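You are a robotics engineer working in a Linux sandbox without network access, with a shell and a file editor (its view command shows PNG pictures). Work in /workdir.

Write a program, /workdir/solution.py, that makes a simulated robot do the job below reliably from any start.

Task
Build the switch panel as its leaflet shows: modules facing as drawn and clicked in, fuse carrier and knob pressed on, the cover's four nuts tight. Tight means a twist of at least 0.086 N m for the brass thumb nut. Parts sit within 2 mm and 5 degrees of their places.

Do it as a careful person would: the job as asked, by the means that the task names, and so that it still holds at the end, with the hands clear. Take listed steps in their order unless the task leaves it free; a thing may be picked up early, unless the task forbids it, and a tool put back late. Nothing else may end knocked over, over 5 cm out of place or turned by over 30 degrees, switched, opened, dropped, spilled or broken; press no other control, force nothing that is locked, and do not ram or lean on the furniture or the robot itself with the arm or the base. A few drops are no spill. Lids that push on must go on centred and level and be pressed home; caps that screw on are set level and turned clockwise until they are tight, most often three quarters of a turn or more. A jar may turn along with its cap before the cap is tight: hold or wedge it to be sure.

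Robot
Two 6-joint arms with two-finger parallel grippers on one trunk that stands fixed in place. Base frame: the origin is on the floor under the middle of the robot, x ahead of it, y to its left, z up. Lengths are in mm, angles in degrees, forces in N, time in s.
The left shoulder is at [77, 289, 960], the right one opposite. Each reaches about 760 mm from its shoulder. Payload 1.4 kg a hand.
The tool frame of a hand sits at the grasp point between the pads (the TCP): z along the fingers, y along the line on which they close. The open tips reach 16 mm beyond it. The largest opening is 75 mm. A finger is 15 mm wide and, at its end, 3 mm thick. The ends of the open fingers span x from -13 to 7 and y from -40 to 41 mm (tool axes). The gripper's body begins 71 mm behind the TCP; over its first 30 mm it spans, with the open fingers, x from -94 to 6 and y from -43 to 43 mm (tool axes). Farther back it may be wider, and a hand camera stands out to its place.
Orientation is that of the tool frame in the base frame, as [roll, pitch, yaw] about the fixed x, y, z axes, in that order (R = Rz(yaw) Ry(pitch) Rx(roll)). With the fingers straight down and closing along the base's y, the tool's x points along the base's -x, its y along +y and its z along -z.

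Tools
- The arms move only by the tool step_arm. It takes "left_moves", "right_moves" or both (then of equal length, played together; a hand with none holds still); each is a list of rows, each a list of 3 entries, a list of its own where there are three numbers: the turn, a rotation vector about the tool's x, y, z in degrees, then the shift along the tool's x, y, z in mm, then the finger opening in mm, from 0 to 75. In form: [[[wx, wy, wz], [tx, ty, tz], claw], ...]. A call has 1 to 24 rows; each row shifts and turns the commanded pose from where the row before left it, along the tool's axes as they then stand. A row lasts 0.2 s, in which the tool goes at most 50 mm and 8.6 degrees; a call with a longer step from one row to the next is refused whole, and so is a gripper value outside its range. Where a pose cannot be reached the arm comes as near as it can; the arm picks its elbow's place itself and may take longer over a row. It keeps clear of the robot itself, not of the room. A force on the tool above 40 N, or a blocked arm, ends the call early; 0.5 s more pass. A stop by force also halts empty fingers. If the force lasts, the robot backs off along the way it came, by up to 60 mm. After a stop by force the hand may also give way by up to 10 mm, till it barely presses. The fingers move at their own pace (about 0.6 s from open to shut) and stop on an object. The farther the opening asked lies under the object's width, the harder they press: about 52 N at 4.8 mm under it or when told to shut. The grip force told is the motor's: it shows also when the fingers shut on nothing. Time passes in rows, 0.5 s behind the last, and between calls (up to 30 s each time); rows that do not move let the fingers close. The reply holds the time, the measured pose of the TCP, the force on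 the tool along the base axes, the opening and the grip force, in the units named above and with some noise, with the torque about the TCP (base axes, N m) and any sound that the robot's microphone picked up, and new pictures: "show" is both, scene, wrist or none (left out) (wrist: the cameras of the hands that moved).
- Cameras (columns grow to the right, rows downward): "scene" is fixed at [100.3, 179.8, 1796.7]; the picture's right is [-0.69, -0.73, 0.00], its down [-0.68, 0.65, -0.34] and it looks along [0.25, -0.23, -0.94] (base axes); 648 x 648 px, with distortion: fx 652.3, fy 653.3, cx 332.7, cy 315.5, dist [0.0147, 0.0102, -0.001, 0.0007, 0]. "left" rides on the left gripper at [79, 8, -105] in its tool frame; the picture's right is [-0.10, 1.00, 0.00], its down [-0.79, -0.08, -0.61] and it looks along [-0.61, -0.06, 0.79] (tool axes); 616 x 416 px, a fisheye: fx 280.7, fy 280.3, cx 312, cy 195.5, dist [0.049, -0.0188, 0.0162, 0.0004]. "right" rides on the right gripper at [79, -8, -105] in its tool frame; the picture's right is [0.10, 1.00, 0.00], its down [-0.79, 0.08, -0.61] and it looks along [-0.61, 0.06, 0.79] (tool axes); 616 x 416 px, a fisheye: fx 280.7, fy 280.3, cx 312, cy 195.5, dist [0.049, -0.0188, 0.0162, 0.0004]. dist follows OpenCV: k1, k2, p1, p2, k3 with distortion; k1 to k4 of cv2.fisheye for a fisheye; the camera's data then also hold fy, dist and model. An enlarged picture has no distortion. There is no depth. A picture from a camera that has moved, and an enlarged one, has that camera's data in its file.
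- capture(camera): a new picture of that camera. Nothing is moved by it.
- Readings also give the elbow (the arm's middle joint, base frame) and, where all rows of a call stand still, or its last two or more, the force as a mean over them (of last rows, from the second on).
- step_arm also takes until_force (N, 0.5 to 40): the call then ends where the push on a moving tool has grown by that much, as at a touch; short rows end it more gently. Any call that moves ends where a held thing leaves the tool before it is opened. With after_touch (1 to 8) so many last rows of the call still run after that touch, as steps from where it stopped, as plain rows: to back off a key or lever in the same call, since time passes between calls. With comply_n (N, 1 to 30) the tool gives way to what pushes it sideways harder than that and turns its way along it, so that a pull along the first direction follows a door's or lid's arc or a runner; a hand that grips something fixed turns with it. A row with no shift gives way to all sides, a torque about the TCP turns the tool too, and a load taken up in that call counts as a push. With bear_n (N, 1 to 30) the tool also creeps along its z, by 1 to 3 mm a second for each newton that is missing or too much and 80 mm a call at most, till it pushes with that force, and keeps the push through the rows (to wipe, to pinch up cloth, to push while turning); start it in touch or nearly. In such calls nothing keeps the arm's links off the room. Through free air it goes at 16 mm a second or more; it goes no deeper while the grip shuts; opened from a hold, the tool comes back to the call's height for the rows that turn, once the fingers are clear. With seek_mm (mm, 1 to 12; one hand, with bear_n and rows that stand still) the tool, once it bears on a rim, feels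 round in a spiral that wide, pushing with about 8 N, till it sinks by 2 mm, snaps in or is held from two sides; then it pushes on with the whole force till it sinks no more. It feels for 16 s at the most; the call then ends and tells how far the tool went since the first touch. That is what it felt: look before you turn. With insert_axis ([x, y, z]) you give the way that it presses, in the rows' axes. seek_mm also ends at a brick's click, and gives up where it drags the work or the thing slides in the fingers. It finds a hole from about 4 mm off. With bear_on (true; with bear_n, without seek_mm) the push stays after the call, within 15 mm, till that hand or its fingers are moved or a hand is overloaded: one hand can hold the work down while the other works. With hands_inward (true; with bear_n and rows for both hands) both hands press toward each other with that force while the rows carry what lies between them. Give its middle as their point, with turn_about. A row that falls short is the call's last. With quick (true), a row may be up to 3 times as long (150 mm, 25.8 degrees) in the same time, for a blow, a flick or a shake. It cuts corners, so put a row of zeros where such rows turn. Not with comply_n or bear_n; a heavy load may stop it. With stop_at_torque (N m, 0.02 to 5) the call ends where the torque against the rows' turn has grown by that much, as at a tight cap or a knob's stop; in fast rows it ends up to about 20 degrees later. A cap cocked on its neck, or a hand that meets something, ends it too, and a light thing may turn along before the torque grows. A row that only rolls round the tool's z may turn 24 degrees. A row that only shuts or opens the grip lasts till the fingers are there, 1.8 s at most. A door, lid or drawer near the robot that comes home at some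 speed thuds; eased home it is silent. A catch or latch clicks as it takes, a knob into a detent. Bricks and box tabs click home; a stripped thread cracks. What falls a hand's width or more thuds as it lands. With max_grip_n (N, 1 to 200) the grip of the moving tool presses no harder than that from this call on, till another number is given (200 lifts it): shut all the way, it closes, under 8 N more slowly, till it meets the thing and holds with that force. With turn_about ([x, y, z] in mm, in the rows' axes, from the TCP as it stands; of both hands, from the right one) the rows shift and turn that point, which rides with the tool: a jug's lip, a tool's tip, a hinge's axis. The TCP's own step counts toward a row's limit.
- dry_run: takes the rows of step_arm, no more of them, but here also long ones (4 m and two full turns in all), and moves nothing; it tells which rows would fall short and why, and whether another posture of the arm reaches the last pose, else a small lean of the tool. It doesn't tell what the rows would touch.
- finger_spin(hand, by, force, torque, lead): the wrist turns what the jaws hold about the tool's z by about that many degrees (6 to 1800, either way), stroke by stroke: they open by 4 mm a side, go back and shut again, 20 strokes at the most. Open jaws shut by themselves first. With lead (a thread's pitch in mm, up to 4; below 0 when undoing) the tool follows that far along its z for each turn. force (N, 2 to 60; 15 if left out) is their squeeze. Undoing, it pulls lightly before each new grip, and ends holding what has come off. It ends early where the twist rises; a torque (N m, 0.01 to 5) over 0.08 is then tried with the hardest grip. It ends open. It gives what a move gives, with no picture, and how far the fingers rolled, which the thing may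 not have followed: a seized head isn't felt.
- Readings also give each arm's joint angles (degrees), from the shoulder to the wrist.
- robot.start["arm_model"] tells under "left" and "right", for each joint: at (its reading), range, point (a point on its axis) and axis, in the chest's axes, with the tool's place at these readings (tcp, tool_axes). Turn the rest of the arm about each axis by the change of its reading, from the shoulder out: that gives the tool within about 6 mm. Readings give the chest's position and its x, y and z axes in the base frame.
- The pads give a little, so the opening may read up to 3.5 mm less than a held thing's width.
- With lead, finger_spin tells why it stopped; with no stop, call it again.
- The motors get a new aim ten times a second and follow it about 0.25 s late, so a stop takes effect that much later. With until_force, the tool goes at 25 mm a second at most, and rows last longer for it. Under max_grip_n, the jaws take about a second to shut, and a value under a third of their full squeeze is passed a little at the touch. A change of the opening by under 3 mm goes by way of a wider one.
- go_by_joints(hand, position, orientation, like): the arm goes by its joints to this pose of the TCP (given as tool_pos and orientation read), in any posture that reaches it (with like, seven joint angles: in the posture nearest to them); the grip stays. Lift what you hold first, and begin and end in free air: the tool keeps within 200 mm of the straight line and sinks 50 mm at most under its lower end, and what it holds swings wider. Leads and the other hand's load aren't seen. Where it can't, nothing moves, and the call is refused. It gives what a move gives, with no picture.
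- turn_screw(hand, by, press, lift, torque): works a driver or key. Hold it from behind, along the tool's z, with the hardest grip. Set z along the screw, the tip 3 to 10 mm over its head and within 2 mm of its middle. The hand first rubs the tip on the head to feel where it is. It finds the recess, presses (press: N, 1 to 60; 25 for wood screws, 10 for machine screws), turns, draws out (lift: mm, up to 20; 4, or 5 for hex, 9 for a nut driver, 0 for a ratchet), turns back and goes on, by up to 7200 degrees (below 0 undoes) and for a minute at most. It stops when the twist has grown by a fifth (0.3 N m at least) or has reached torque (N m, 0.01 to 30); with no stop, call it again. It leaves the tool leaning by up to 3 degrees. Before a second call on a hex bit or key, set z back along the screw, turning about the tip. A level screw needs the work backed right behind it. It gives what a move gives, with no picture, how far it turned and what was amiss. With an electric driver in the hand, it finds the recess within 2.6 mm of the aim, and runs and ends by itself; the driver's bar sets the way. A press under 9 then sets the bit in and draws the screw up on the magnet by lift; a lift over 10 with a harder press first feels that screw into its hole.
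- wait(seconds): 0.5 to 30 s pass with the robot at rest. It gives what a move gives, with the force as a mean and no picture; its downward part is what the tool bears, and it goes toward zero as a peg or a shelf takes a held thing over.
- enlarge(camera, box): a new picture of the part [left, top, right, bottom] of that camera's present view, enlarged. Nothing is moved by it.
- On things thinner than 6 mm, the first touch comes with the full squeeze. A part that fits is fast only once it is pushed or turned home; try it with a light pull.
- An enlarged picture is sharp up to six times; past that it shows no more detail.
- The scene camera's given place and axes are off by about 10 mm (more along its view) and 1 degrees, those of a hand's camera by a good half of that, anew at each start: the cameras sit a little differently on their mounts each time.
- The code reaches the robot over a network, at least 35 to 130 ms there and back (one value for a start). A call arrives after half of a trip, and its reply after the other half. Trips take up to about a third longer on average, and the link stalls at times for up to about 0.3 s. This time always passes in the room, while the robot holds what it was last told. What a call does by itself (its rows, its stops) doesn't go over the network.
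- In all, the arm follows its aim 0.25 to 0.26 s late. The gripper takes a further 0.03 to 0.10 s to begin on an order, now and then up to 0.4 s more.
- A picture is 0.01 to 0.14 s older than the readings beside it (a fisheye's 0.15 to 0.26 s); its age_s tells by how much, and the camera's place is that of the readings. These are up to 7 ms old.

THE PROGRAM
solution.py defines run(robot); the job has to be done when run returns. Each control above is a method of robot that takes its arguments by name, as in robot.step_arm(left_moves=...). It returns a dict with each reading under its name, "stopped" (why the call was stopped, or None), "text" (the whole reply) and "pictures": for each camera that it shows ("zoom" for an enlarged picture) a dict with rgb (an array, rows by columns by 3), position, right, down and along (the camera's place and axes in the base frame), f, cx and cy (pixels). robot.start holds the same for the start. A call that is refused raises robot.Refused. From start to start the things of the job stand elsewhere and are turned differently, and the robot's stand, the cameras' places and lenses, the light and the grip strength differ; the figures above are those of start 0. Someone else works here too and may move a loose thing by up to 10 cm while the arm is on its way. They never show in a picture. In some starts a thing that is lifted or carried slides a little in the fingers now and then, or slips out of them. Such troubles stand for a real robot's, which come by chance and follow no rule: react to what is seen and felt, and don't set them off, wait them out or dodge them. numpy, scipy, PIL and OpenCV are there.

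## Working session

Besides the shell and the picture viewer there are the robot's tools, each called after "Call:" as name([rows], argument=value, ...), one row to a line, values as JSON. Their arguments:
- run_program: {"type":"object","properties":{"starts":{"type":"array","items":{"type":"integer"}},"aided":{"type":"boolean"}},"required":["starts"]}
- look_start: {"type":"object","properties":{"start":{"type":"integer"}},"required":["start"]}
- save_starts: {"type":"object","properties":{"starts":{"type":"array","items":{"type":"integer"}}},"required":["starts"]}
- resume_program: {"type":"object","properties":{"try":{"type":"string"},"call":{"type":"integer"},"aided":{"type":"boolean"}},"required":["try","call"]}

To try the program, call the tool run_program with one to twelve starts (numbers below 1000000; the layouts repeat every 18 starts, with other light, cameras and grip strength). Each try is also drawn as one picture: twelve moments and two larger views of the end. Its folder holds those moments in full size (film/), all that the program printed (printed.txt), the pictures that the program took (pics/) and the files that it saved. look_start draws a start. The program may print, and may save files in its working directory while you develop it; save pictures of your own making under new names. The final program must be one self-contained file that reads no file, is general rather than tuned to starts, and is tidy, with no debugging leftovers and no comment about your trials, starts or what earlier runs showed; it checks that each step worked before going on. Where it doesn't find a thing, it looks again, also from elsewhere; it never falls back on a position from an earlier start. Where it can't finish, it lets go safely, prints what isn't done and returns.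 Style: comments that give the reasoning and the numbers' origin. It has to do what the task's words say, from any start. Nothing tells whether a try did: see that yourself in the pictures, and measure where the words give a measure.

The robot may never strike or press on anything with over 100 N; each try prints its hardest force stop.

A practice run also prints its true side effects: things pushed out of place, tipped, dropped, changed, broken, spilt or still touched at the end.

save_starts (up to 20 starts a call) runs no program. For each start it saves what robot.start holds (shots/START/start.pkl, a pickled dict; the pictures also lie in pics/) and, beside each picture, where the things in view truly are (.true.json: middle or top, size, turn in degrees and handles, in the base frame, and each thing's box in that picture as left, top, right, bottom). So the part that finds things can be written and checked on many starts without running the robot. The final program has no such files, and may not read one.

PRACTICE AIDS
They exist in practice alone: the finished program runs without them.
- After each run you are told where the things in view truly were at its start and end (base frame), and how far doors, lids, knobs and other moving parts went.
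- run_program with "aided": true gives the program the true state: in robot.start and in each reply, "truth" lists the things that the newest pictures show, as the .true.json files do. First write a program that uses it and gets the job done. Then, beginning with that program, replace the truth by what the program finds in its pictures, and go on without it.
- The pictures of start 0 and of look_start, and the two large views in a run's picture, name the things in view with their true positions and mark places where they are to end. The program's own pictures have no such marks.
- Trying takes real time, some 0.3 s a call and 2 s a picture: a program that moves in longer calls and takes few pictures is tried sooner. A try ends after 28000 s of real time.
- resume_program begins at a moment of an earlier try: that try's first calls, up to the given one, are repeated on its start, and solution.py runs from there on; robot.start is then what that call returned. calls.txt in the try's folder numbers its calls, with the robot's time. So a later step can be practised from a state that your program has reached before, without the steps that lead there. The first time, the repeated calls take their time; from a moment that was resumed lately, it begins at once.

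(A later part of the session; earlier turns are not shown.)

```bash
cd /workdir/dev; cat src/a_geom.py src/b_arm.py
```

```text
import contextlib
import dataclasses
import functools
import itertools

import cv2
import numpy as np
from scipy.spatial import ConvexHull
from scipy.spatial.transform import Rotation

# ----------------------------------------------------------------------------------------------
# Poses (4 x 4 matrices; mm and degrees throughout)
# ----------------------------------------------------------------------------------------------

DOWN = np.diag([-1.0, 1.0, -1.0])  # the tool's axes with the fingers down, closing along y


def turn(axis, degrees):
    """Rotation about the axis 'x', 'y' or 'z'."""
    c, s = np.cos(np.radians(degrees)), np.sin(np.radians(degrees))
    return np.array({"x": [[1, 0, 0], [0, c, -s], [0, s, c]],
                     "y": [[c, 0, s], [0, 1, 0], [-s, 0, c]],
                     "z": [[c, -s, 0], [s, c, 0], [0, 0, 1]]}[axis])


def rotvec(R):
    return np.degrees(cv2.Rodrigues(np.ascontiguousarray(R[:3, :3]))[0][:, 0])


def from_rotvec(w):
    return cv2.Rodrigues(np.radians(np.asarray(w, float)))[0]


def pose(R=None, p=(0, 0, 0)):
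    T = np.eye(4)
    if R is not None:
        T[:3, :3] = R
    T[:3, 3] = p
    return T


def shift(x=0.0, y=0.0, z=0.0):
    return pose(p=(x, y, z))


def flat(x, y, z, yaw):
    """An upright pose."""
    return pose(turn("z", yaw), (x, y, z))


def inv(T):
    return pose(T[:3, :3].T, -T[:3, :3].T @ T[:3, 3])


def apply(T, points):
    return np.asarray(points, float) @ T[:3, :3].T + T[:3, 3]


def twist(T):
    """A pose as six numbers: shift, then rotation vector."""
    return np.r_[T[:3, 3], rotvec(T)]


def untwist(v):
    return pose(from_rotvec(v[3:]), v[:3])


def yaw_of(T):
    return np.degrees(np.arctan2(T[1, 0] - T[0, 1], T[0, 0] + T[1, 1]))


def tilt_of(T):
    return np.degrees(np.arccos(np.clip(T[2, 2], -1, 1)))


def wrap(angle, period=360.0):
    return (angle + period / 2) % period - period / 2


def unit(v):
    return v / (np.linalg.norm(v, axis=-1, keepdims=True) + 1e-12)
# ----------------------------------------------------------------------------------------------
# The arms
# ----------------------------------------------------------------------------------------------

# Six joints (the readings' third angle is a dummy): shoulder turn, shoulder lift, elbow, wrist
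# pitch, wrist swing, roll. Ranges and link lengths are those of robot.start["arm_model"].
JOINT_LOW = np.array([-148.0, -88, 20, -88, 2, -118])  # the elbow is kept short of straight (14)
JOINT_HIGH = np.array([173.0, 118, 175, 88, 178, 118])
UPPER_ARM, FOREARM, WRIST, HAND = 264.0, np.array([245.0, 0, 60]), 74.0, np.array([-44, 0, -166.3])
# How far a moving joint trails its aim (friction), and how far the link trails the motor (play).
FRICTION = np.array([0.4, 1.2, 0.7, 0.5, 0.6, 0.65])
PLAY = np.array([0.22, 0.0, 0.0, 0.5, 0.3, 0.85])
FULL_GRIP = 200  # as max_grip_n this lifts the limit
STIFFNESS = np.array([80.0, 80, 80, 10, 10, 10])  # N m a radian, from pressing on the table


def turns(axis, degrees):
    """Poses that turn about the axis 0, 1 or 2, for an array of angles."""
    a = np.radians(degrees)
    T = np.zeros(np.shape(a) + (4, 4))
    i, j = (axis + 1) % 3, (axis + 2) % 3
    T[..., axis, axis] = T[..., 3, 3] = 1
    T[..., i, i] = T[..., j, j] = np.cos(a)
    T[..., j, i] = np.sin(a)
    T[..., i, j] = -T[..., j, i]
    return T


def links(sign, q):
    """Poses of elbow, wrist pitch, wrist swing and tool; sign is 1 for the right arm, -1 for the left."""
    q = np.moveaxis(np.asarray(q, float), -1, 0)
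    upper = shift(60, -300 * sign, 960) @ turns(2, sign * q[0]) @ shift(20) @ turns(1, q[1])
    elbow = upper @ shift(z=UPPER_ARM) @ turns(1, q[2] - 90)
    pitch = elbow @ shift(*FOREARM) @ turns(1, q[3] - 90)
    swing = pitch @ shift(z=-WRIST) @ turns(0, -sign * (q[4] - 90))
    return elbow, pitch, swing, swing @ turns(2, -sign * q[5]) @ pose(DOWN, HAND)


def forward(sign, q):
    return links(sign, q)[-1]


def backward(sign, T):
    """Joint angles for tool poses; NaN where the arm is too short."""
    R = T[..., :3, :3] @ DOWN
    wrist = T[..., :3, 3] - R @ HAND - [60, -300 * sign, 960]
    azimuth = np.degrees(np.arctan2(wrist[..., 1], wrist[..., 0]))
    M = turns(2, -azimuth)[..., :3, :3] @ R
    pitch = np.arctan2(M[..., 0, 2], M[..., 2, 2])
    swing = np.degrees(np.arcsin(np.clip(M[..., 1, 2], -1, 1)))
    roll = np.degrees(np.arctan2(M[..., 1, 0], M[..., 1, 1]))
    out = np.hypot(wrist[..., 0], wrist[..., 1]) - 20 + WRIST * np.sin(pitch)
    up = wrist[..., 2] + WRIST * np.cos(pitch)
    lower = np.linalg.norm(FOREARM)
    cos = (out ** 2 + up ** 2 - UPPER_ARM ** 2 - lower ** 2) / (2 * UPPER_ARM * lower)
    bend = np.arccos(np.where(np.abs(cos) < 1, cos, np.nan))
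    lift = np.degrees(np.arctan2(out, up) - np.arctan2(lower * np.sin(bend), UPPER_ARM + lower * np.cos(bend)))
    elbow = np.degrees(bend + np.arctan2(FOREARM[2], FOREARM[0]))
    return np.stack([sign * azimuth, lift, elbow, np.degrees(pitch) - lift - elbow + 180,
                     90 + sign * swing, -sign * roll], -1)


def spare(q):
    """Degrees left to the nearest joint limit (negative beyond it)."""
    return np.nan_to_num(np.minimum(q - JOINT_LOW, JOINT_HIGH - q).min(-1), nan=-99.0)


def jacobian(sign, q):
    """Shift (mm) and turn (degrees) of the tool, in the base's axes, for a degree of each joint."""
    T = forward(sign, q + np.r_[np.zeros((1, 6)), 0.01 * np.eye(6)])
    S = T[1:, :3, :3] @ T[0, :3, :3].T
    return 100 * np.c_[T[1:, :3, 3] - T[0, :3, 3], np.degrees(S[:, [2, 0, 1], [1, 2, 0]])].T


class Trouble(Exception):
    """A step did not work out; the caller may try it again in another way."""


class NotFound(Trouble):
    """Something was looked for everywhere, from several sides."""


class Arm:
    """Drives one arm in terms of its joint readings.

    The rows of step_arm add up on the commanded pose, so the joint angles of that pose (the aim)
    are kept here. A joint comes to rest short of its aim by its friction; that lag is learnt for
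    both directions and added to the aim.
    """

    def __init__(self, robot, side):
        self.robot, self.side, self.sign = robot, side, 1 if side == "right" else -1
        self.note(robot.start)
        self.lose_step()
        self.claw = min(75.0, self.width)
        self.sense = np.zeros(6)  # at which end of its play each joint stands
        self.forget_lag()

    def forget_lag(self):
        self.lag, self.practised, self.tries = {1: FRICTION.copy(), -1: -FRICTION}, self.q, 0

    def note(self, reply):
        def reading(name):
            return np.array(reply[f"{self.side}_{name}"], float)

        self.reply, self.force, self.moment = reply, reading("wrist_force"), reading("moment")
        self.width, self.squeeze = float(reading("grip_width")), float(reading("grasp_force"))
        # The angles are rounded to 0.1 degrees; the tool's position tells them more finely.
        q = np.delete(reading("joint angles"), 2)
        J = jacobian(self.sign, q)[:3]
        self.q = q + J.T @ np.linalg.solve(J @ J.T + 4 * np.eye(3), reading("tool_pos") - forward(self.sign, q)[:3, 3])

    def lose_step(self):
        """The commanded pose now lies somewhere near where the arm stands."""
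        self.aim, self.goal, self.way, self.in_step = self.q.copy(), self.q.copy(), np.zeros(6), False

    def fall_in_step(self):
        """Make sure of the commanded pose; only go_by_joints sets it outright. For free air."""
        q = np.clip(self.aim, JOINT_LOW - [0, 0, 4, 0, 0, 0], JOINT_HIGH)
        T = forward(self.sign, q)
        with contextlib.suppress(self.robot.Refused):
            self.note(self.robot.go_by_joints(
                hand=self.side, position=T[:3, 3].tolist(), like=np.insert(q, 2, 0).tolist(),
                orientation=Rotation.from_matrix(T[:3, :3]).as_euler("xyz", degrees=True).tolist()))
            self.aim, self.in_step = q, True

    def play(self, aims, pace=1.0, **options):
        """Lead the aim through these joint angles; pace is the share of the longest row allowed."""
        steps, last = [], self.aim
        for aim in np.clip(aims, JOINT_LOW - [0, 0, 4, 0, 0, 0], JOINT_HIGH):
            for count in itertools.count(1):
                between = np.linspace(last, aim, count + 1)
                T = forward(self.sign, between)
                rows = np.array([twist(inv(a) @ b) for a, b in zip(T, T[1:])])
                if (np.linalg.norm(rows.reshape(-1, 2, 3), axis=2) < pace * np.array([48, 8.3])).all():
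                    break
            steps += zip(between[1:], rows)
            last = aim
        for first in range(0, len(steps), 24):
            part = steps[first:first + 24]
            rows = [[row[3:].tolist(), row[:3].tolist(), self.claw] for _, row in part]
            self.note(self.robot.step_arm(**{self.side + "_moves": rows}, **options, **({"quick": True} if pace > 1 else {})))
            self.aim = part[-1][0]
            if self.reply["stopped"]:
                self.lose_step()
                raise Trouble(f"the {self.side} arm was stopped: {self.reply['stopped']}")

    def lead(self):
        return np.where(self.way > 0, self.lag[1], self.lag[-1]) * np.abs(self.way)

    def behind(self):
        return (np.abs(self.q - self.goal) > FRICTION + 2.5).any()

    def follow(self, path, pace=1.0, **options):
        """Go through these joint readings, each joint aimed ahead by its lag."""
        if np.isnan(path).any():
            raise Trouble(f"a path is out of the {self.side} arm's reach")
        aims = []
        for q in path:
            step = q - self.goal
            way = np.where(np.abs(step) > 0.06, np.sign(step), self.way)
            if (way != self.way).any():  # take up the friction first, so that all joints start together
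                self.way = way
                aims.append(self.goal + self.lead())
            self.goal, self.sense = q, np.clip(self.sense + step / (PLAY + 0.1), -1, 1)
            aims.append(q + self.lead())
        self.play(aims + aims[-1:] * (2 if pace > 1 else 0), pace, **options)  # a quick move takes longer to settle
        if self.behind():  # so does the elbow near full stretch
            self.play(aims[-1:] * 4)
        # The robot does not follow toward its own body or past its reach, and forgets that part of the way.
        if self.behind():
            log("OUT OF STEP", self.q - self.goal, self.reply["text"][:300])  #DEV
            self.lose_step()
            raise Trouble(f"the {self.side} arm fell short")

    def learn(self):
        """After a free move: what the joints fell short by is added to their lag.

        They stick and slip by some 0.2 degrees, so the more tries at one place, the less each counts.
        """
        self.tries = 1 + self.tries * (np.abs(self.goal - self.practised).max() < 5)
        self.practised = self.goal.copy()
        share = max(0.3, 1 / (0.35 + self.tries))
        lag = np.clip((self.lead() + share * (self.goal - self.q)) * self.way, -0.6, 2 * FRICTION + 1)
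        for way in (1, -1):
            self.lag[way] = np.where(self.way == way, way * lag, self.lag[way])

    def bear(self, force):
        """Bear down on what the tool touches with this force (N), by aiming the joints past it, and ease off again."""
        for newtons in (force, 0):
            torque = -newtons * jacobian(self.sign, self.q)[2] * np.degrees(1e-3)
            self.way = np.where(np.abs(torque) > 0.1, np.sign(torque), self.way)
            with contextlib.suppress(Trouble):  # a joint that stays far behind its aim counts as blocked
                self.play(np.linspace(self.aim, self.goal + self.lead() + np.degrees(torque / STIFFNESS), 4)[1:])

    def set_claw(self, opening, grip=FULL_GRIP):
        if abs(opening - self.claw) > 0.5 or opening == 0:
            self.claw = float(np.clip(opening, 0, 75))
            self.play([self.aim] * 2, max_grip_n=grip)
```

```bash
cd /workdir/dev; cat src/c_vision.py src/d_models.py
```

```text
# ----------------------------------------------------------------------------------------------
# Pictures, and fitting a model's edges to them
# ----------------------------------------------------------------------------------------------

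class Picture:
    """A picture with its lens. Points are given in the camera's axes (right, down, along)."""

    def __init__(self, data):
        self.rgb = np.asarray(data["rgb"])[..., :3]
        self.f = np.array([data["f"], data.get("fy", data["f"])], float)
        self.c = np.array([data["cx"], data["cy"]], float)
        self.dist = data["dist"] if data.get("model") == "fisheye" else None
        self.told = pose(Rotation.from_matrix(np.array([data["right"], data["down"], data["along"]]).T).as_matrix(),
                         data["position"])
        self.smooth = cv2.GaussianBlur(self.rgb.astype(np.float32), (0, 0), 0.8)
        self.sloped = {}

    def project(self, X):
        X = np.asarray(X, float)
        if self.dist is None:
            return X[..., :2] / np.maximum(X[..., 2:], 1e-3) * self.f + self.c
        r = np.hypot(X[..., 0], X[..., 1])[..., None] + 1e-9
        a = np.arctan2(r, X[..., 2:])
        k, a2 = self.dist, a * a
        return X[..., :2] / r * a * (1 + a2 * (k[0] + a2 * (k[1] + a2 * (k[2] + a2 * k[3])))) * self.f + self.c

    def inside(self, uv, margin=3):
        h, w = self.rgb.shape[:2]
        ok = (uv[..., 0] > margin) & (uv[..., 0] < w - 1 - margin) & (uv[..., 1] > margin) & (uv[..., 1] < h - 1 - margin)
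        if self.dist is not None:  # the fisheye's corners are black
            ok &= np.linalg.norm(uv - self.c, axis=-1) < 1.08 * self.f[0]
        return ok

    def slopes(self, blur):
        """The colours' change to the right and downward, relative to the brightness, after blurring."""
        if blur not in self.sloped:
            smooth = cv2.GaussianBlur(self.rgb.astype(np.float32), (0, 0), blur)
            level = (smooth.mean(2, keepdims=True) + 25) * 8 / (2.5 * blur)
            self.sloped[blur] = [cv2.Sobel(smooth, -1, *order) / level for order in ((1, 0), (0, 1))]
        return self.sloped[blur]

    def sample(self, uv):
        """Colours at a 2-D array of pixel positions."""
        uv = uv.astype(np.float32)
        return cv2.remap(self.smooth, uv[..., 0], uv[..., 1], cv2.INTER_LINEAR, borderMode=cv2.BORDER_REPLICATE)


def hidden(points, eye, planes, margin=0.0):
    """Which points lie behind a convex solid (rows n, d with n.x + d < 0 inside) seen from eye."""
    a = planes[:, :3] @ eye + planes[:, 3] - margin
    b = planes[:, :3] @ (points - eye).T
    t = -a[:, None] / np.where(np.abs(b) < 1e-9, 1e-9, b)
    enter = np.where(b < 0, t, 0).max(axis=0)
    leave = np.where(b >= 0, t, 1).min(axis=0)
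    return enter < np.minimum(leave, 1)


def moved_solid(T, planes, margin=0.0):
    """A convex solid put at pose T and grown by a margin."""
    n = planes[:, :3] @ T[:3, :3].T
    return np.c_[n, planes[:, 3] - n @ T[:3, 3] - margin]


def thinned(items, most):
    return items[np.linspace(0, len(items) - 1, min(len(items), most)).astype(int)]


def visible_edges(model, T, picture, screens=(), most=450):
    """The model's edge samples in view at pose T (in the camera's axes).

    Gives points, tangents and outward directions in the model's axes, the colour step that is
    expected across each, and which are details. Screens are solids (camera's axes) in the way.
    """
    e = model.edges
    eye = inv(T)[:3, 3]
    view = unit(eye - e["point"])
    a, b = (e["n1"] * view).sum(1), (e["n2"] * view).sum(1)
    rim = (np.maximum(a, b) > 0) & (np.minimum(a, b) <= 0)
    crease = (np.minimum(a, b) > 0.12) & e["crease"]
    out = unit(np.cross(e["tangent"], view))
    out *= np.sign((out * e["out"]).sum(1))[:, None]
    # A rounded edge shows its outline one radius off the axis of the rounding.
    point = e["point"] + out * e["radius"][:, None]
    keep = np.flatnonzero(rim | crease)
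    X = apply(T, point[keep])
    keep = thinned(keep[(X[:, 2] > 20) & picture.inside(picture.project(X))], 3 * most)
    for k, planes in enumerate(model.solids):
        keep = keep[(e["solid"][keep] == k) | ~hidden(point[keep], eye, planes, -0.2)]
    X = apply(T, point)
    for planes in screens:
        keep = keep[~hidden(X[keep], np.zeros(3), planes)]
    keep = thinned(keep, most)
    step = np.where(rim[:, None], e["rim_step"], e["crease_step"])
    return point[keep], e["tangent"][keep], out[keep], step[keep], e["detail"][keep]


def edge_normals(picture, T, point, tangent, out):
    """Pixel positions, outward unit normals in the picture, and pixels per mm."""
    X = apply(T, point)
    uv = picture.project(X)
    along = unit(picture.project(X + 0.1 * tangent @ T[:3, :3].T) - uv)
    normal = np.c_[-along[:, 1], along[:, 0]]
    across = ((picture.project(X + 0.1 * out @ T[:3, :3].T) - uv) * normal).sum(1) / 0.1
    return uv, normal * np.sign(across)[:, None], np.abs(across)


def edge_responses(picture, uv, normal, step, span):
    """How much the picture looks like the expected edge at each pixel offset along the normal."""
    offsets = np.arange(-span - 1, span + 2)
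    along = np.c_[normal[:, 1], -normal[:, 0]]
    line = uv[:, None] + offsets[None, :, None] * normal[:, None]
    profile = sum(picture.sample(line + k * along[:, None]) for k in (-1.5, 0, 1.5)) / 3
    # Relative to the local brightness, so that light and shade count alike.
    slope = (profile[:, :-2] - profile[:, 2:]) / (profile[:, 1:-1].mean(2, keepdims=True) + 25)
    signed = (slope * step[:, None]).sum(2)
    return np.where(step.any(1)[:, None], np.maximum(signed, 0), np.linalg.norm(slope, axis=2))


def edge_peaks(response, count=3, least=0.045):
    """Sub-pixel offsets and strengths of each row's strongest peaks."""
    a, b, c = response[:, :-2], response[:, 1:-1], response[:, 2:]
    height = np.where((b >= a) & (b > c) & (b > least), b, 0)
    best = np.argsort(-height, axis=1)[:, :count]
    a, b, c, height = (np.take_along_axis(m, best, 1) for m in (a, b, c, height))
    offset = best + 1 - response.shape[1] // 2 + np.clip(0.5 * (a - c) / np.minimum(a - 2 * b + c, -1e-6), -0.5, 0.5)
    return offset, np.where(height > 0.3 * height[:, :1], height, 0)


def pixel_jacobian(picture, T, point, normal):
    """Change of each point's offset along its normal with a twist of the model about its origin."""
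    X = apply(T, point)
    uv = picture.project(X)
    g = np.stack([((picture.project(X + 0.05 * T[:3, k]) - uv) * normal).sum(1) / 0.05 for k in range(3)], 1)
    return np.c_[g, np.radians(np.cross(point, g))]


class Fit:
    """A model's pose T in the camera's axes, with the share and number of edge samples found.

    details is the share found of the marks that tell kinds and turns apart. info and gradient are
    the normal equations that the picture alone gives at T.
    """

    def __init__(self, T, share=0.0, count=0, details=0.0, info=None, gradient=None):
        self.T, self.share, self.count, self.details, self.info, self.gradient = T, share, count, details, info, gradient


def fit_edges(model, T, picture, spread, screens=(), spans=(4.0, 2.0, 1.0, 0.6), prior=None):
    """Refine the pose T of a model by pulling its edges onto the picture's.

    spread: how far (6 numbers or a covariance, in the model's axes) it may lie from the prior pose.
    spans: how far (mm) to either side the edges are sought in each round.
    """
    spread = np.asarray(spread, float)
    pull = np.linalg.inv(spread) if spread.ndim == 2 else np.diag(spread ** -2.0)
    prior = T if prior is None else prior
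    for span_mm in spans:
        point, tangent, out, step, detail = visible_edges(model, T, picture, screens)
        if len(point) < 12:
            return Fit(T)
        uv, normal, scale = edge_normals(picture, T, point, tangent, out)
        span = int(max(3, span_mm * np.median(scale)))
        offset, strength = edge_peaks(edge_responses(picture, uv, normal, step, span + 1))
        J = pixel_jacobian(picture, T, point, normal)
        # Neighbouring samples share their errors, so the picture counts as 40 samples at the most.
        worth = min(1.0, 40.0 / len(point))
        for width in np.geomspace(max(span / 2, 1.0), max(span / 6, 0.6), 4):
            miss = offset - ((picture.project(apply(T, point)) - uv) * normal).sum(1)[:, None]
            liking = np.sqrt(np.minimum(strength, 0.5) / 0.5) / (1 + (miss / width) ** 2) ** 2
            pick = liking.argmax(1)[:, None]
            miss, weight = np.take_along_axis(miss, pick, 1)[:, 0], np.take_along_axis(liking, pick, 1)[:, 0]
            w = weight * worth / max(0.5, width / 2) ** 2
            info, gradient = J.T @ (J * w[:, None]), J.T @ (w * miss)
            change = np.linalg.solve(info + pull, gradient + pull @ twist(inv(T) @ prior))
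            T = T @ untwist(change)
    found = (weight > 0) & (np.abs(miss) < np.maximum(1.3, 0.3 * scale))
    return Fit(T, found.mean(), found.sum(), (found[detail].sum() + 2) / (detail.sum() + 3), info, gradient - info @ change)


def scan(model, poses, picture, axes, reach, screens=(), keep=2):
    """Slide each of the poses along two axes (camera's axes) by up to reach; the best few places."""
    grid = np.stack(np.meshgrid(*[np.linspace(-reach, reach, 21)] * 2), -1).reshape(-1, 2)
    found, slopes = [], None
    for T in poses:
        point, tangent, out, step, _ = visible_edges(model, T, picture, screens, 120)
        if len(point) < 12:
            continue
        uv, normal, scale = edge_normals(picture, T, point, tangent, out)
        # The picture is blurred so that no edge falls between the grid's places.
        slopes = slopes or picture.slopes(max(0.8, round(0.15 * reach * np.median(scale)) * 0.4))
        moves = np.array([picture.project(apply(T, point) + axis) - uv for axis in axes])
        where = (uv + (grid @ moves.reshape(2, -1)).reshape(len(grid), -1, 2)).astype(np.float32)
        dx, dy = (np.moveaxis(cv2.remap(slope, where, None, cv2.INTER_LINEAR), 2, 0).copy() for slope in slopes)
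        (nx, ny), step = normal.T.astype(np.float32), step.T[:, None].astype(np.float32)
        across, along = dx * nx + dy * ny, np.sqrt(((dx * ny - dy * nx) ** 2).sum(0))
        strength = np.where(step.any(0), -(across * step).sum(0), np.sqrt((across ** 2).sum(0)))
        score = (np.maximum(strength - along, 0) / (np.abs(strength) + 0.15)).sum(1) / (len(point) + 10)
        for _ in range(keep):
            best = score.argmax()
            found.append((score[best], shift(*grid[best] @ axes) @ T))
            score[np.linalg.norm(grid - grid[best], axis=1) < reach / 3] = -1
    return sorted(found, key=lambda entry: -entry[0])[:keep]
# ----------------------------------------------------------------------------------------------
# Shapes of the things (measured in enlarged pictures). A thing's origin is the middle of its
# underside; x runs to the right and y upward in the leaflet's drawing.
# ----------------------------------------------------------------------------------------------

# How the colour (red, green, blue) inside an edge differs from that outside.
BRIGHT, ANY = unit(np.ones(3)), np.zeros(3)
DARK = -BRIGHT
RED, WARM, BLUER = unit(np.array([[0.7, -1, -1], [1, 0, -1], [-0.4, 0, 1]]))
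UP = np.array([0.0, 0, 1])


def rectangle(width, length, x=0.0, y=0.0):
    return np.array([[-width, -length], [width, -length], [width, length], [-width, length]]) / 2 + [x, y]


def circle(diameter, x=0.0, y=0.0, corners=24):
    a = np.arange(corners) * 2 * np.pi / corners
    return np.c_[np.cos(a), np.sin(a)] * diameter / 2 + [x, y]


def at(outline, z):
    return np.c_[outline, np.zeros(len(outline)) + z]


def hull(points):
    return np.unique(ConvexHull(points).equations.round(6), axis=0)


class Model:
    """Edge samples for fitting, and the convex solids that hide what lies behind them."""

    VECTORS = ("tangent", "n1", "n2", "out")

    def __init__(self, spacing=1.5):
        self.spacing, self.edges, self.solids, self.corners, self.detail = spacing, {}, [], [], False

    @property
    def radius(self):
        return np.linalg.norm(self.edges["point"], axis=1).max()

    @property
    def height(self):
        return max(corners[:, 2].max() for corners in self.corners)

    def extend(self, edges):
        self.edges = {name: np.concatenate([self.edges[name], column]) if self.edges else column
                      for name, column in edges.items()}

    def line(self, a, b, n1, n2, out, rim_step, crease_step=None, radius=0.0, solid=-1):
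        """An edge between faces with the normals n1 and n2. It shows as a rim where only one of
        them is in view, and (given a crease_step) as a crease where both are."""
        count = max(1, round(np.linalg.norm(b - a) / self.spacing))
        edge = dict(tangent=unit(b - a), n1=n1, n2=n2, out=out, rim_step=rim_step, crease=crease_step is not None,
                    crease_step=ANY if crease_step is None else crease_step, radius=radius, solid=solid, detail=self.detail)
        self.extend({"point": a + np.outer((np.arange(count) + 0.5) / count, b - a),
                     **{name: np.array([value] * count) for name, value in edge.items()}})

    def mark(self, ring, step):
        """A patch of another colour on a face."""
        n = unit(np.cross(ring[1] - ring[0], ring[2] - ring[1]))
        for a, b in zip(ring, np.roll(ring, -1, 0)):
            self.line(a, b, n, n, np.cross(b - a, n), step, step)

    def solid(self, corners):
        self.solids.append(hull(corners))
        self.corners.append(corners)
        return len(self.solids) - 1

    def block(self, outline, low, high, step, radius=0.0, bottom=True, sides=True, foot=None):
        """An upright prism whose edges are rounded by radius (the lower ones by foot, if given)."""
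        lo, hi, foot = at(outline, low), at(outline, high), radius if foot is None else foot
        solid = self.solid(np.r_[lo, hi])
        up = unit(np.cross(hi[1] - hi[0], hi[2] - hi[1]))
        side = unit(np.cross(np.roll(lo, -1, 0) - lo, UP))
        before = np.roll(side, 1, 0)
        inward = -(side + before) / (1 + (side * before).sum(1))[:, None]
        sole, lo, hi = lo + (inward + UP) * foot, lo + (inward + UP) * radius, hi + (inward - UP) * radius
        for i, j in zip(range(len(lo)), np.roll(range(len(lo)), -1)):
            self.line(hi[i], hi[j], up, side[i], up + side[i], step, None, radius, solid)
            if bottom:
                self.line(sole[i], sole[j], -UP, side[i], side[i] - UP, step, None, foot, solid)
            if sides:
                self.line(lo[i], hi[i], side[i], before[i], side[i] + before[i], step, None, radius, solid)

    def hole(self, outline, low, high, step, low_step=None, solid=0):
        """An opening through a solid; its lower rim counts only with a low_step."""
        hi = at(outline, high)
        for a, b in zip(hi, np.roll(hi, -1, 0)):
            wall = unit(np.cross(UP, b - a))
            self.line(a, b, UP, wall, UP + wall, step, solid=solid)
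            if low_step is not None:
                drop = UP * (high - low)
                self.line(a - drop, b - drop, -UP, wall, wall - UP, low_step, solid=solid)

    def add(self, other, T):
        """Make another model, put at pose T, a part of this one."""
        edges = {name: column @ T[:3, :3].T if name in self.VECTORS else column for name, column in other.edges.items()}
        edges["point"] = apply(T, edges["point"])
        edges["solid"] = np.where(edges["solid"] < 0, -1, edges["solid"] + len(self.solids))
        self.extend(edges)
        self.solids += [moved_solid(T, planes) for planes in other.solids]
        self.corners += [apply(T, corners) for corners in other.corners]


TABLE = 740.0  # height of the table's top
DECK = 49.0  # height of the base's deck
ROW, PITCH = 37.0, 22.5  # the two rows of slots lie this far off the middle; width of one place
STUDS = [(119.0 * a, 66.0 * b) for a, b in ((-1, -1), (1, 1), (1, -1), (-1, 1))]  # crosswise
STUD_HEIGHT, COVER_THICKNESS, COVER_REST, COVER_BAR = 12.0, 4.0, 12.0, 26.8
BODY, FLANGE = 20.0, 30.0  # a module's body ends, and its flange on top of it, at these heights
NARROW, WIDE, LENGTH = 21.7, 44.2, 45.0  # a flange's size

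# The leaflet's steps 2 to 6: which module goes where on the deck.
LEAFLET = ([(kind, (place - 3.5) * PITCH, ROW) for place, kind in enumerate(["fuse base", "lamp"] + ["rocker"] * 4)]
           + [("dimmer", 3 * PITCH, ROW)]
           + [(kind, (2 * place - 3) * PITCH, -ROW) for place, kind in enumerate(["usb"] + ["socket"] * 3)])
WIDTH = {"fuse base": NARROW, "lamp": NARROW, "rocker": NARROW, "dimmer": WIDE, "usb": WIDE, "socket": WIDE}

GREY = ("usb", "fuse base")  # the other modules are white
HUES = {"carrier": "blue", "knob": "dark", "nut": "brass"}
# The turn after which a thing is the same again; 0 for the round ones.
SYMMETRY = {"rocker": 360, "dimmer": 360, "usb": 360, "socket": 360, "base": 360, "knob": 0, "nut": 0,
            "fuse base": 180, "lamp": 180, "carrier": 180, "cover": 180}


def base_model():
    model = Model(4.0)
    model.block(rectangle(270, 165), DECK - 4, DECK, ANY, bottom=False, sides=False)
    for kind, x, y in LEAFLET:
        model.hole(rectangle(WIDTH[kind] - 2.4, 38.8, x, y), DECK - 4, DECK, BLUER, -WARM)
    model.solid(np.r_[at(rectangle(268, 163), 0), at(rectangle(268, 163), DECK - 4.5)])
    model.spacing = 0.8
    for x, y in STUDS:
        model.block(circle(5, x, y, 12), DECK, DECK + STUD_HEIGHT, BRIGHT, bottom=False)
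    return model


def cover_model():
    model = Model(2.5)
    model.block(rectangle(277.5, 173), 0, COVER_THICKNESS, WARM, sides=False)
    for y in (-ROW, ROW):
        model.hole(rectangle(181.5, 2 * ROW - COVER_BAR, 0, y), 0, COVER_THICKNESS, WARM, WARM)
    # The windows leave five bars to hide things; the plate as a whole does not.
    model.solids, model.corners = [], []
    model.edges["solid"][:] = -1
    for bar in [rectangle(48, 173, x, 0) for x in (-114.7, 114.7)] + [rectangle(182, 25.8, 0, y) for y in (-73.6, 0, 73.6)]:
        model.solid(np.r_[at(bar, 0.5), at(bar, COVER_THICKNESS - 0.5)])
    return model


@functools.cache
def part_model(kind, fallen=False):
    model = Model(0.9 if kind == "carrier" else 1.5)  # the fingers leave little of the carrier in view
    if kind == "carrier":
        model.block(rectangle(9.2, 22.4), 1.8, 10, ANY)  # the plug, above its chamfer
    elif kind == "knob":
        model.block(circle(24.1), 0, 15.2, DARK, 2.4, foot=0.5)
    elif kind == "nut":
        model.block(circle(12), 0, 4, WARM)
    else:
        model.block(rectangle(WIDTH[kind], LENGTH), BODY, FLANGE, ANY if kind in GREY else BRIGHT, 0.2 if kind == "fuse base" else 1.1)
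        body = rectangle(WIDTH[kind] - 3.2, 38)
        if fallen:  # the chamfered foot and the flange's underside are in view then
            model.block(body, 0, BODY, DARK, foot=3.0)
            model.mark(at(body[::-1], BODY), DARK)
        else:
            model.block(body, 1.5, BODY, DARK, bottom=False)
    model.detail = True
    if kind == "carrier":
        model.block(rectangle(16, 32), 9.5, 22, -WARM, 1.1)
    elif kind == "knob":
        model.mark(at(circle(16.1), 15.3), BRIGHT)
        model.mark(at(circle(6.3, corners=12)[::-1], -0.1), DARK)  # the bore
    elif kind == "nut":
        model.block(circle(19), 4, 14, WARM, 0.5)
        model.hole(circle(5.5, corners=12), 0, 14, ANY, solid=1)
        model.mark(at(circle(5.5, corners=12)[::-1], -0.1), DARK)
    elif kind == "fuse base":
        model.mark(at(rectangle(9.8, 22.2), FLANGE), DARK)
    elif kind == "lamp":
        model.block(rectangle(14.5, 27.1), FLANGE - 2, FLANGE + 3, RED, 0.8, bottom=False, sides=False)
    elif kind == "rocker":
        key, mark = rectangle(17, 36), rectangle(12, 5, 0, -13)
        model.solid(np.r_[at(key, FLANGE), at(key, 33.2 - key[:, 1] / 9.5)])
        model.mark(at(mark, 33.5 - mark[:, 1] / 9.5), RED)
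    elif kind == "dimmer":
        model.solid(np.r_[at(circle(6, corners=8), FLANGE), at(circle(6, corners=8), FLANGE + 10)])
        for angle in np.radians([-120, -72, -24, 24, 72, 120]):
            model.mark(at(circle(2.1, 17.5 * np.sin(angle), 17.5 * np.cos(angle), 8), FLANGE), DARK)
    elif kind == "usb":
        model.mark(at(circle(3.4, 15.1, 16.2, 12), FLANGE), BRIGHT)
        for y in (4.2, -10.9):
            model.mark(at(rectangle(16.3, 8.3, 0, y), FLANGE), BRIGHT)
    elif kind == "socket":
        for diameter, x, y in ((8.2, 0, 10.5), (6, -9.5, -9.5), (6, 9.5, -9.5)):
            model.mark(at(circle(diameter, x, y, 14), FLANGE), DARK)
    return model


def resting(model, R):
    """The pose with the axes R in which a part touches the table, its middle over the origin."""
    lowest = (np.concatenate(model.corners) @ R[2]).min()
    return pose(R, (*-R[:2, 2] * model.height / 2, TABLE - lowest))


# The outline of one finger as its camera sees it (tool axes; y from the pad outward): up the
# slanting back edge, round the tip, and down the outside of the straight front.
FINGER_OUTLINE = np.array([[-43.3, 1.55, -26.8], [-8.1, -0.3, 13.85], [3.9, 0.15, 17.0], [5.45, 2.0, 16.2],
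                           [5.15, 3.1, 15.0], [5.4, 7.6, -11.1], [5.7, 17.15, -34.6]])
# A finger's body in slices along the tool's z: (z, x of its back edge, thickness).
FINGER_SLICES = ((16.3, -5.0, 3.0), (-11.0, -33.0, 7.7), (-35.0, -58.0, 17.3), (-58.0, -75.0, 25.0))
FINGER_FRONT, FINGER_TIP = 5.7, 16.3


def hand_models(opening):
    """The fingers' outline, and the solids of the fingers and the gripper's body."""
    outline, body = Model(), Model()
    front = np.array([1.0, 0, 0])
    for side in (-1, 1):
        mirror, apart = np.array([1, side, 1]), np.array([0, opening / 2, 0])
        points = (FINGER_OUTLINE + apart) * mirror
            outline.line(a, b, front, front, np.cross(b - a, [0.6, 0, -0.8]), ANY, ANY)
        slices = [(np.array([[x, y, z] for x in (back, FINGER_FRONT) for y in (-0.3, thickness)]) + apart) * mirror
                  for z, back, thickness in FINGER_SLICES]
        for a, b in zip(slices, slices[1:]):
            body.solid(np.r_[a, b])
    body.solid(np.r_[at(rectangle(108, 170, -42), -101), at(rectangle(108, 170, -42), -55)])
    return outline, body
```

```bash
cd /workdir/dev; cat src/e_scene.py
```

```text
# ----------------------------------------------------------------------------------------------
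# What is where: one Kalman filter for the arms' reading errors and the poses of all things
# ----------------------------------------------------------------------------------------------

def carry(T):
    """Turns a small twist in some axes into the same motion in the axes that lie at T in them."""
    R, (x, y, z) = T[:3, :3].T, np.radians(T[:3, 3])
    return np.block([[R, R @ [[0, z, -y], [-z, 0, x], [y, -x, 0]]], [np.zeros((3, 3)), R]])


class Hand(Arm):
    """An arm with a model of how its true pose differs from its readings."""

    # For each joint: a fixed offset, a part that changes with the posture, the play, and the sag
    # under the hand's weight. Then the shoulder's place and the camera's seat on the hand.
    OFFSET, WANDER, SLACK, SAG, STAND, SEAT = (slice(a, b) for a, b in itertools.pairwise((0, 6, 12, 18, 24, 27, 33)))
    SPREAD = np.r_[1.5, 1.5, 1.5, 3.5, 2.5, 2.5, 0.2, 0.2, 0.2, 0.45, 0.35, 0.4, 0.4 * PLAY, 0, 0.7, 0.7, 1.5, 1.5, 0,
                   10, 10, 8, 4, 4, 7, 0.6, 0.6, 0.6]

    def __init__(self, robot, side, first):
        super().__init__(robot, side)
        self.states = np.arange(first, first + len(self.SPREAD))
        self.errors = np.zeros(len(self.SPREAD))
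        self.errors[self.SLACK] = PLAY
        self.lens = Picture(robot.start["pictures"][side])
        self.mount = inv(forward(self.sign, self.q)) @ self.lens.told
        self.seen_at = self.q.copy()
        # The gripper's body, which fills this patch of every picture, is a neutral grey.
        self.grey = np.median(self.lens.rgb[330:400, 230:400].reshape(-1, 3), axis=0) + 4.0

    def bump(self, change):
        self.errors = self.errors + change

    def factors(self, q, sense):
        """What the four kinds of joint error are multiplied by at these readings."""
        weight = forward(self.sign, q + np.r_[np.zeros((1, 6)), 0.01 * np.eye(6)])[:, 2] @ [-44, 0, -120, 1]
        lever = (weight[0] - weight[1:]) / np.radians(0.01) / 300
        # The hand's weight takes up the play of a joint that it turns; else the link trails the motor.
        return np.array([np.ones(6), np.full(6, self.nearness(q)), np.clip(lever / 0.04 - sense, -1, 1), lever])

    def nearness(self, q):
        return np.exp(-np.linalg.norm(q - self.seen_at) / 40)

    def joint_error(self, q, sense):
        return (self.factors(q, sense) * self.errors[:24].reshape(4, 6)).sum(0)

    @property
    def T(self):
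        """The tool's true pose."""
        return shift(*self.errors[self.STAND]) @ forward(self.sign, self.q + self.joint_error(self.q, self.sense))

    @property
    def eye(self):
        """The camera's true pose in the tool's axes."""
        return self.mount @ untwist(self.errors[self.SEAT])

    def rough_reading(self, T):
        """The joint readings for true tool poses (any array of them), to within a degree."""
        return backward(self.sign, shift(*-self.errors[self.STAND]) @ T) - self.errors[self.OFFSET]

    def rough_links(self, q):
        return [shift(*self.errors[self.STAND]) @ T for T in links(self.sign, q + self.errors[self.OFFSET])]

    def reading(self, T, sense=0):
        q = self.rough_reading(T)
        if spare(q) < -1:
            raise Trouble(f"a pose is out of the {self.side} arm's reach")
        return q + self.errors[self.OFFSET] - self.joint_error(q, sense)

    def lower(self, T, within, lever=0.0, rise=16.0):
        """Come down onto the pose T from above, each joint slowly and from a known side.

        Friction and play then act alike each time, so what one approach misses by, the next makes
        good. Joints that a descent hardly turns are given a run-up. It is near enough when no point
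        up to lever from the tool is off by more than within.
        """
        run = self.reading(T) - self.reading(shift(z=rise) @ T)
        J = jacobian(self.sign, self.reading(T))
        way = np.where(run < 0, -1.0, 1.0)
        way[[0, 4, 5]] = 1, -np.sign(J[:3, 0] @ J[:3, 4]), 1  # so that the run-ups partly cancel
        run = way * np.maximum(np.abs(run), 2 * PLAY + 0.9)
        run[1] -= max(0.0, rise + J[2] @ run) / J[2, 1]
        goal = self.reading(T, way)
        for _ in range(3):
            self.follow([goal - left * run for left in (1, 1, 0.7, 0.42, 0.22, 0.09, 0.02, 0, 0)])
            if globals().get("VERBOSE"): log("  lower", (self.q - goal) * way, "lead", self.lead() * way, "run", run)  #DEV
            self.learn()
            if np.linalg.norm(J @ (self.q - goal) * [1, 1, 0.4, 0, 0, np.radians(lever)]) < within:
                break

    def slide(self, way, step=4.0):
        """Move straight by this vector (base axes) from where the last move was to end."""
        T = shift(*self.errors[self.STAND]) @ forward(self.sign, self.goal + self.errors[self.OFFSET])
        shares = np.linspace(0, 1, 2 + int(np.linalg.norm(way) / step))[1:]
        self.follow([self.rough_reading(shift(*share * np.array(way)) @ T) for share in shares])

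    def shove(self, way, distance):
        """The same against something that resists. Sideways the arm gives by 3 mm a newton, so the aim
        is led on, by 15 N at the most, till the readings have gone that far."""
        start, T = forward(self.sign, self.q), forward(self.sign, self.goal)
        for ahead in np.arange(distance, distance + 48, 3):
            self.play([backward(self.sign, shift(*way * ahead) @ T) + self.lead()], 0.1)
            if (forward(self.sign, self.q) - start)[:3, 3] @ way > distance - 1:
                break
        log("shove", distance, ahead, self.force, self.short)  #DEV
        self.goal = backward(self.sign, shift(*way * (distance - 5)) @ T)
        self.play([self.goal + self.lead()], 0.2)

    @property
    def short(self):
        """How far (base axes) the tool stands from where the last move was to end."""
        return forward(self.sign, self.q)[:3, 3] - forward(self.sign, self.goal)[:3, 3]


class Thing:
    """Something with a pose T on its parent: a hand, another thing, or (None) the room."""

    def __init__(self, kind, states):
        self.kind, self.looks, self.states = kind, kind, states
        self.model = base_model() if kind == "base" else cover_model() if kind == "cover" else part_model(kind)
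        self.local, self.parent, self.known = np.eye(4), None, False
        self.origin = self.seat = None  # where it was picked up; the seat on the base that it is in
        self.turned, self.moves = 0.0, 0  # how far a nut has been screwed on; how often it was set down
        self.lost = self.fallen = False  # it was known before; it does not stand upright

    def bump(self, change):
        self.local = self.local @ untwist(change)

    @property
    def T(self):
        return self.local if self.parent is None else self.parent.T @ self.local


class Scene:
    # What a picture cannot tell however sharp it is: the models are only so exact.
    FLOOR = np.diag([0.1, 0.1, 0.25, 0.25, 0.25, 0.1]) ** 2

    def __init__(self, robot):
        size = len(Hand.SPREAD)
        self.hands = [Hand(robot, "right", 0), Hand(robot, "left", size)]
        kinds = ["base", "cover"] + [kind for kind, _, _ in LEAFLET] + ["knob", "carrier"] + ["nut"] * len(STUDS)
        self.things = [Thing(kind, 2 * size + 6 * k + np.arange(6)) for k, kind in enumerate(kinds)]
        self.base, self.cover = self.things[:2]
        self.fixed, self.upset = [], set()  # kinds and seats of what is fitted; kinds of which one may have fallen
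        self.P = np.diag(np.r_[Hand.SPREAD, Hand.SPREAD, np.zeros(6 * len(kinds))] ** 2)

    @property
    def known(self):
        return [thing for thing in self.things if thing.known]

    def held(self, hand):
        return next((thing for thing in self.known if thing.parent is hand), None)

    def put(self, thing, T, parent, spread):
        """Start afresh with a thing at pose T in the room."""
        thing.parent, thing.local, thing.known = parent, T if parent is None else inv(parent.T) @ T, True
        self.P[thing.states], self.P[:, thing.states] = 0, 0
        self.loosen(thing, spread)

    def lose(self, thing):
        """A thing has to be sought again; where it was last stays noted."""
        thing.local, thing.parent, thing.seat, thing.turned = thing.T, None, None, 0.0
        thing.known, thing.lost = False, True
        self.upset.add(thing.kind)

    def fix(self, thing, seat):
        """A thing that sits in its seat is a part of the base from now on."""
        self.base.model.add(thing.model, seat)
        self.things.remove(thing)
        self.fixed.append((thing.kind, seat))

    def loosen(self, thing, spread):
        """The thing may have moved by this much (sideways, up, tilt, turn)."""
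        R = np.kron(np.eye(2), thing.T[:3, :3])
        self.P[np.ix_(thing.states, thing.states)] += R.T @ np.diag(np.array(spread)[[0, 0, 1, 2, 2, 3]] ** 2.0) @ R

    def arrive(self, hand):
        """Before a picture: the part of the error that changes with the posture is partly forgotten."""
        moved = np.abs(hand.q - hand.seen_at).max() > 0.15
        kept, states = hand.nearness(hand.q) * (0.9 if moved else 0.99), hand.states[Hand.WANDER]
        hand.errors[Hand.WANDER] *= kept
        self.P[states] *= kept
        self.P[:, states] *= kept
        self.P[states, states] += (1 - kept ** 2) * Hand.SPREAD[Hand.WANDER] ** 2
        hand.seen_at = hand.q.copy()

    def expect(self, hand, thing):
        """The thing's pose in the hand's camera (None: the hand's own), and its change with each state."""
        H, local = np.zeros((6, len(self.P))), np.eye(4)
        while isinstance(thing, Thing):
            H[:, thing.states] = carry(local)
            local, thing = thing.local @ local, thing.parent or "room"
        if thing == "room":
            tool, factors = hand.T, hand.factors(hand.q, hand.sense)
            J = np.kron(np.eye(2), tool[:3, :3].T) @ jacobian(hand.sign, hand.q + hand.joint_error(hand.q, hand.sense))
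            H[:, hand.states[Hand.STAND]] = -carry(local)[:, :3]
            local = inv(tool) @ local
            H[:, hand.states[:24]] = -np.tile(carry(local) @ J, 4) * factors.ravel()
        T = inv(hand.eye) @ local
        H[:, hand.states[Hand.SEAT]] = -carry(T)
        return T, H

    def doubt(self, H):
        return H @ self.P @ H.T + self.FLOOR

    def absorb(self, hand, thing, fit, limit=30.0):
        """Take in a fit, unless it is too far (chi squared over limit) from what was expected."""
        total = np.zeros(len(self.P))
        for round_ in range(3):
            T, H = self.expect(hand, thing)
            S = self.doubt(H)
            gain = np.linalg.inv(fit.info @ S + np.eye(6))
            pull = gain @ (fit.info @ (twist(inv(T) @ fit.T) + H @ total) + fit.gradient)
            fit.chi = getattr(fit, "chi", pull @ S @ pull)  #DEV
            if round_ == 0 and pull @ S @ pull > limit:
                return False
            change = self.P @ H.T @ pull - total
            total += change
            for owner in self.hands + self.things:
                owner.bump(change[owner.states])
        PH = self.P @ H.T
        self.P = self.P - PH @ gain @ fit.info @ PH.T
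        self.P = (self.P + self.P.T) / 2
        return True


class View:
    """A picture from a hand's camera, with what is known of the scene."""

    def __init__(self, scene, hand, data):
        self.scene, self.hand, self.picture = scene, hand, Picture(data)
        self.fingers, self.body = hand_models(hand.width)
        scene.arrive(hand)

    @property
    def camera(self):
        return self.hand.T @ self.hand.eye

    def screens(self, but=None, near=None):
        """The solids that may hide a thing or a place, in the camera's axes, a little larger than life."""
        solids = [moved_solid(inv(self.hand.eye), planes, 1.2) for planes in self.body.solids]
        seen_from = inv(self.camera)
        near, size = (near, 35) if but is None else (but.T[:3, 3], but.model.radius)
        for thing in self.scene.known:
            if thing is not but and np.linalg.norm(thing.T[:3, 3] - near) < thing.model.radius + size + 60:
                # What a thing rests on, or what rests on it, hides it only with its true size.
                margin = -0.5 if but is not None and (but.parent is thing or thing.parent is but) else 0.8
                solids += [moved_solid(seen_from @ thing.T, planes, margin) for planes in thing.model.solids]
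        return solids

    def in_sight(self, points):
        """Which of these points lie in the picture, not behind the hand, and not at too flat a slant."""
        X = apply(inv(self.camera), points)
        free = self.picture.inside(self.picture.project(X), 8) & (unit(self.camera[:3, 3] - points)[:, 2] > 0.3)
        for planes in self.body.solids:
            free &= ~hidden(X, np.zeros(3), moved_solid(inv(self.hand.eye), planes, 2.0))
        return free

    def shows(self, thing):
        """The share of a thing that is in sight."""
        return self.in_sight(apply(thing.T, thing.model.edges["point"][::5])).mean()

    def screened(self, thing):
        """Whether other things hide most of a thing."""
        T = inv(self.camera) @ thing.T
        free, left = (len(visible_edges(thing.model, T, self.picture, screens)[0]) for screens in ((), self.screens(thing)))
        return free >= 20 and left < max(30, 0.4 * free)

    def clear_at(self, point):
        """Whether a part at this point would show whole, and steeply enough to read its marks."""
        return self.in_sight(at(circle(74, *point[:2], 10), point[2] + 5)).all() and unit(self.camera[:3, 3] - point)[2] > 0.5

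    def fit(self, thing, guess=None):
        """Fit a thing (None: the fingers), searching as far as its place is in doubt, or round a guess."""
        model, screens = (self.fingers, ()) if thing is None else (thing.model, self.screens(thing))
        prior, H = self.scene.expect(self.hand, thing)
        S = self.scene.doubt(H)
        T, spread = (prior, 2.5 * np.sqrt(np.diag(S))) if guess is None else (inv(self.camera) @ guess, np.repeat([20, 6], 3))
        reach, swing = spread[:3].max(), np.radians(spread[3:].max()) * min(model.radius, 100)
        starts = [T]
        if reach + swing > 6:
            # The fingers are slid across the view at several depths. Other things are slid in the
            # directions that explain a shift across the view best: mostly over the table.
            if thing is None:
                axes, poses = np.eye(3)[:2], [shift(*unit(T[:3, 3]) * depth) @ T for depth in np.linspace(-reach, reach, 7)]
            else:
                across, doubt = np.linalg.svd(T[None, :3, 3])[2][1:], T[:3, :3] @ S[:3, :3] @ T[:3, :3].T
                axes = np.linalg.solve(across @ doubt @ across.T, across @ doubt) if guess is None else self.camera[:2, :3]
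                count = 1 + 2 * int(min(swing / max(1.5, reach / 7), 8))
                poses = [T @ pose(from_rotvec(thing.T[2, :3] * angle))
                         for angle in (np.arange(count) - count // 2) * 2 * spread[3:].max() / count]
            starts = [found for _, found in scan(model, poses, self.picture, axes, max(reach, 6), screens, 3)] or starts
        far = np.clip((reach + swing) / (1 if starts[0] is T else 4), 2, 8)
        fits = [fit_edges(model, start, self.picture, 4 * S, screens, np.geomspace(far, 0.6, 3 + int(far / 3)), prior) for start in starts]
        return max(fits, key=lambda fit: fit.share)

    def track(self, thing, least=0.55):
        """Refine a thing's pose, and with it the arm's; tells whether it was found."""
        fit = self.fit(thing)
        before = self.scene.expect(self.hand, thing)[0]  #DEV
        found = fit.share > least and fit.count >= 20 and self.scene.absorb(self.hand, thing, fit)
        track_log(self, thing, fit, before, found)  #DEV
        return found
```

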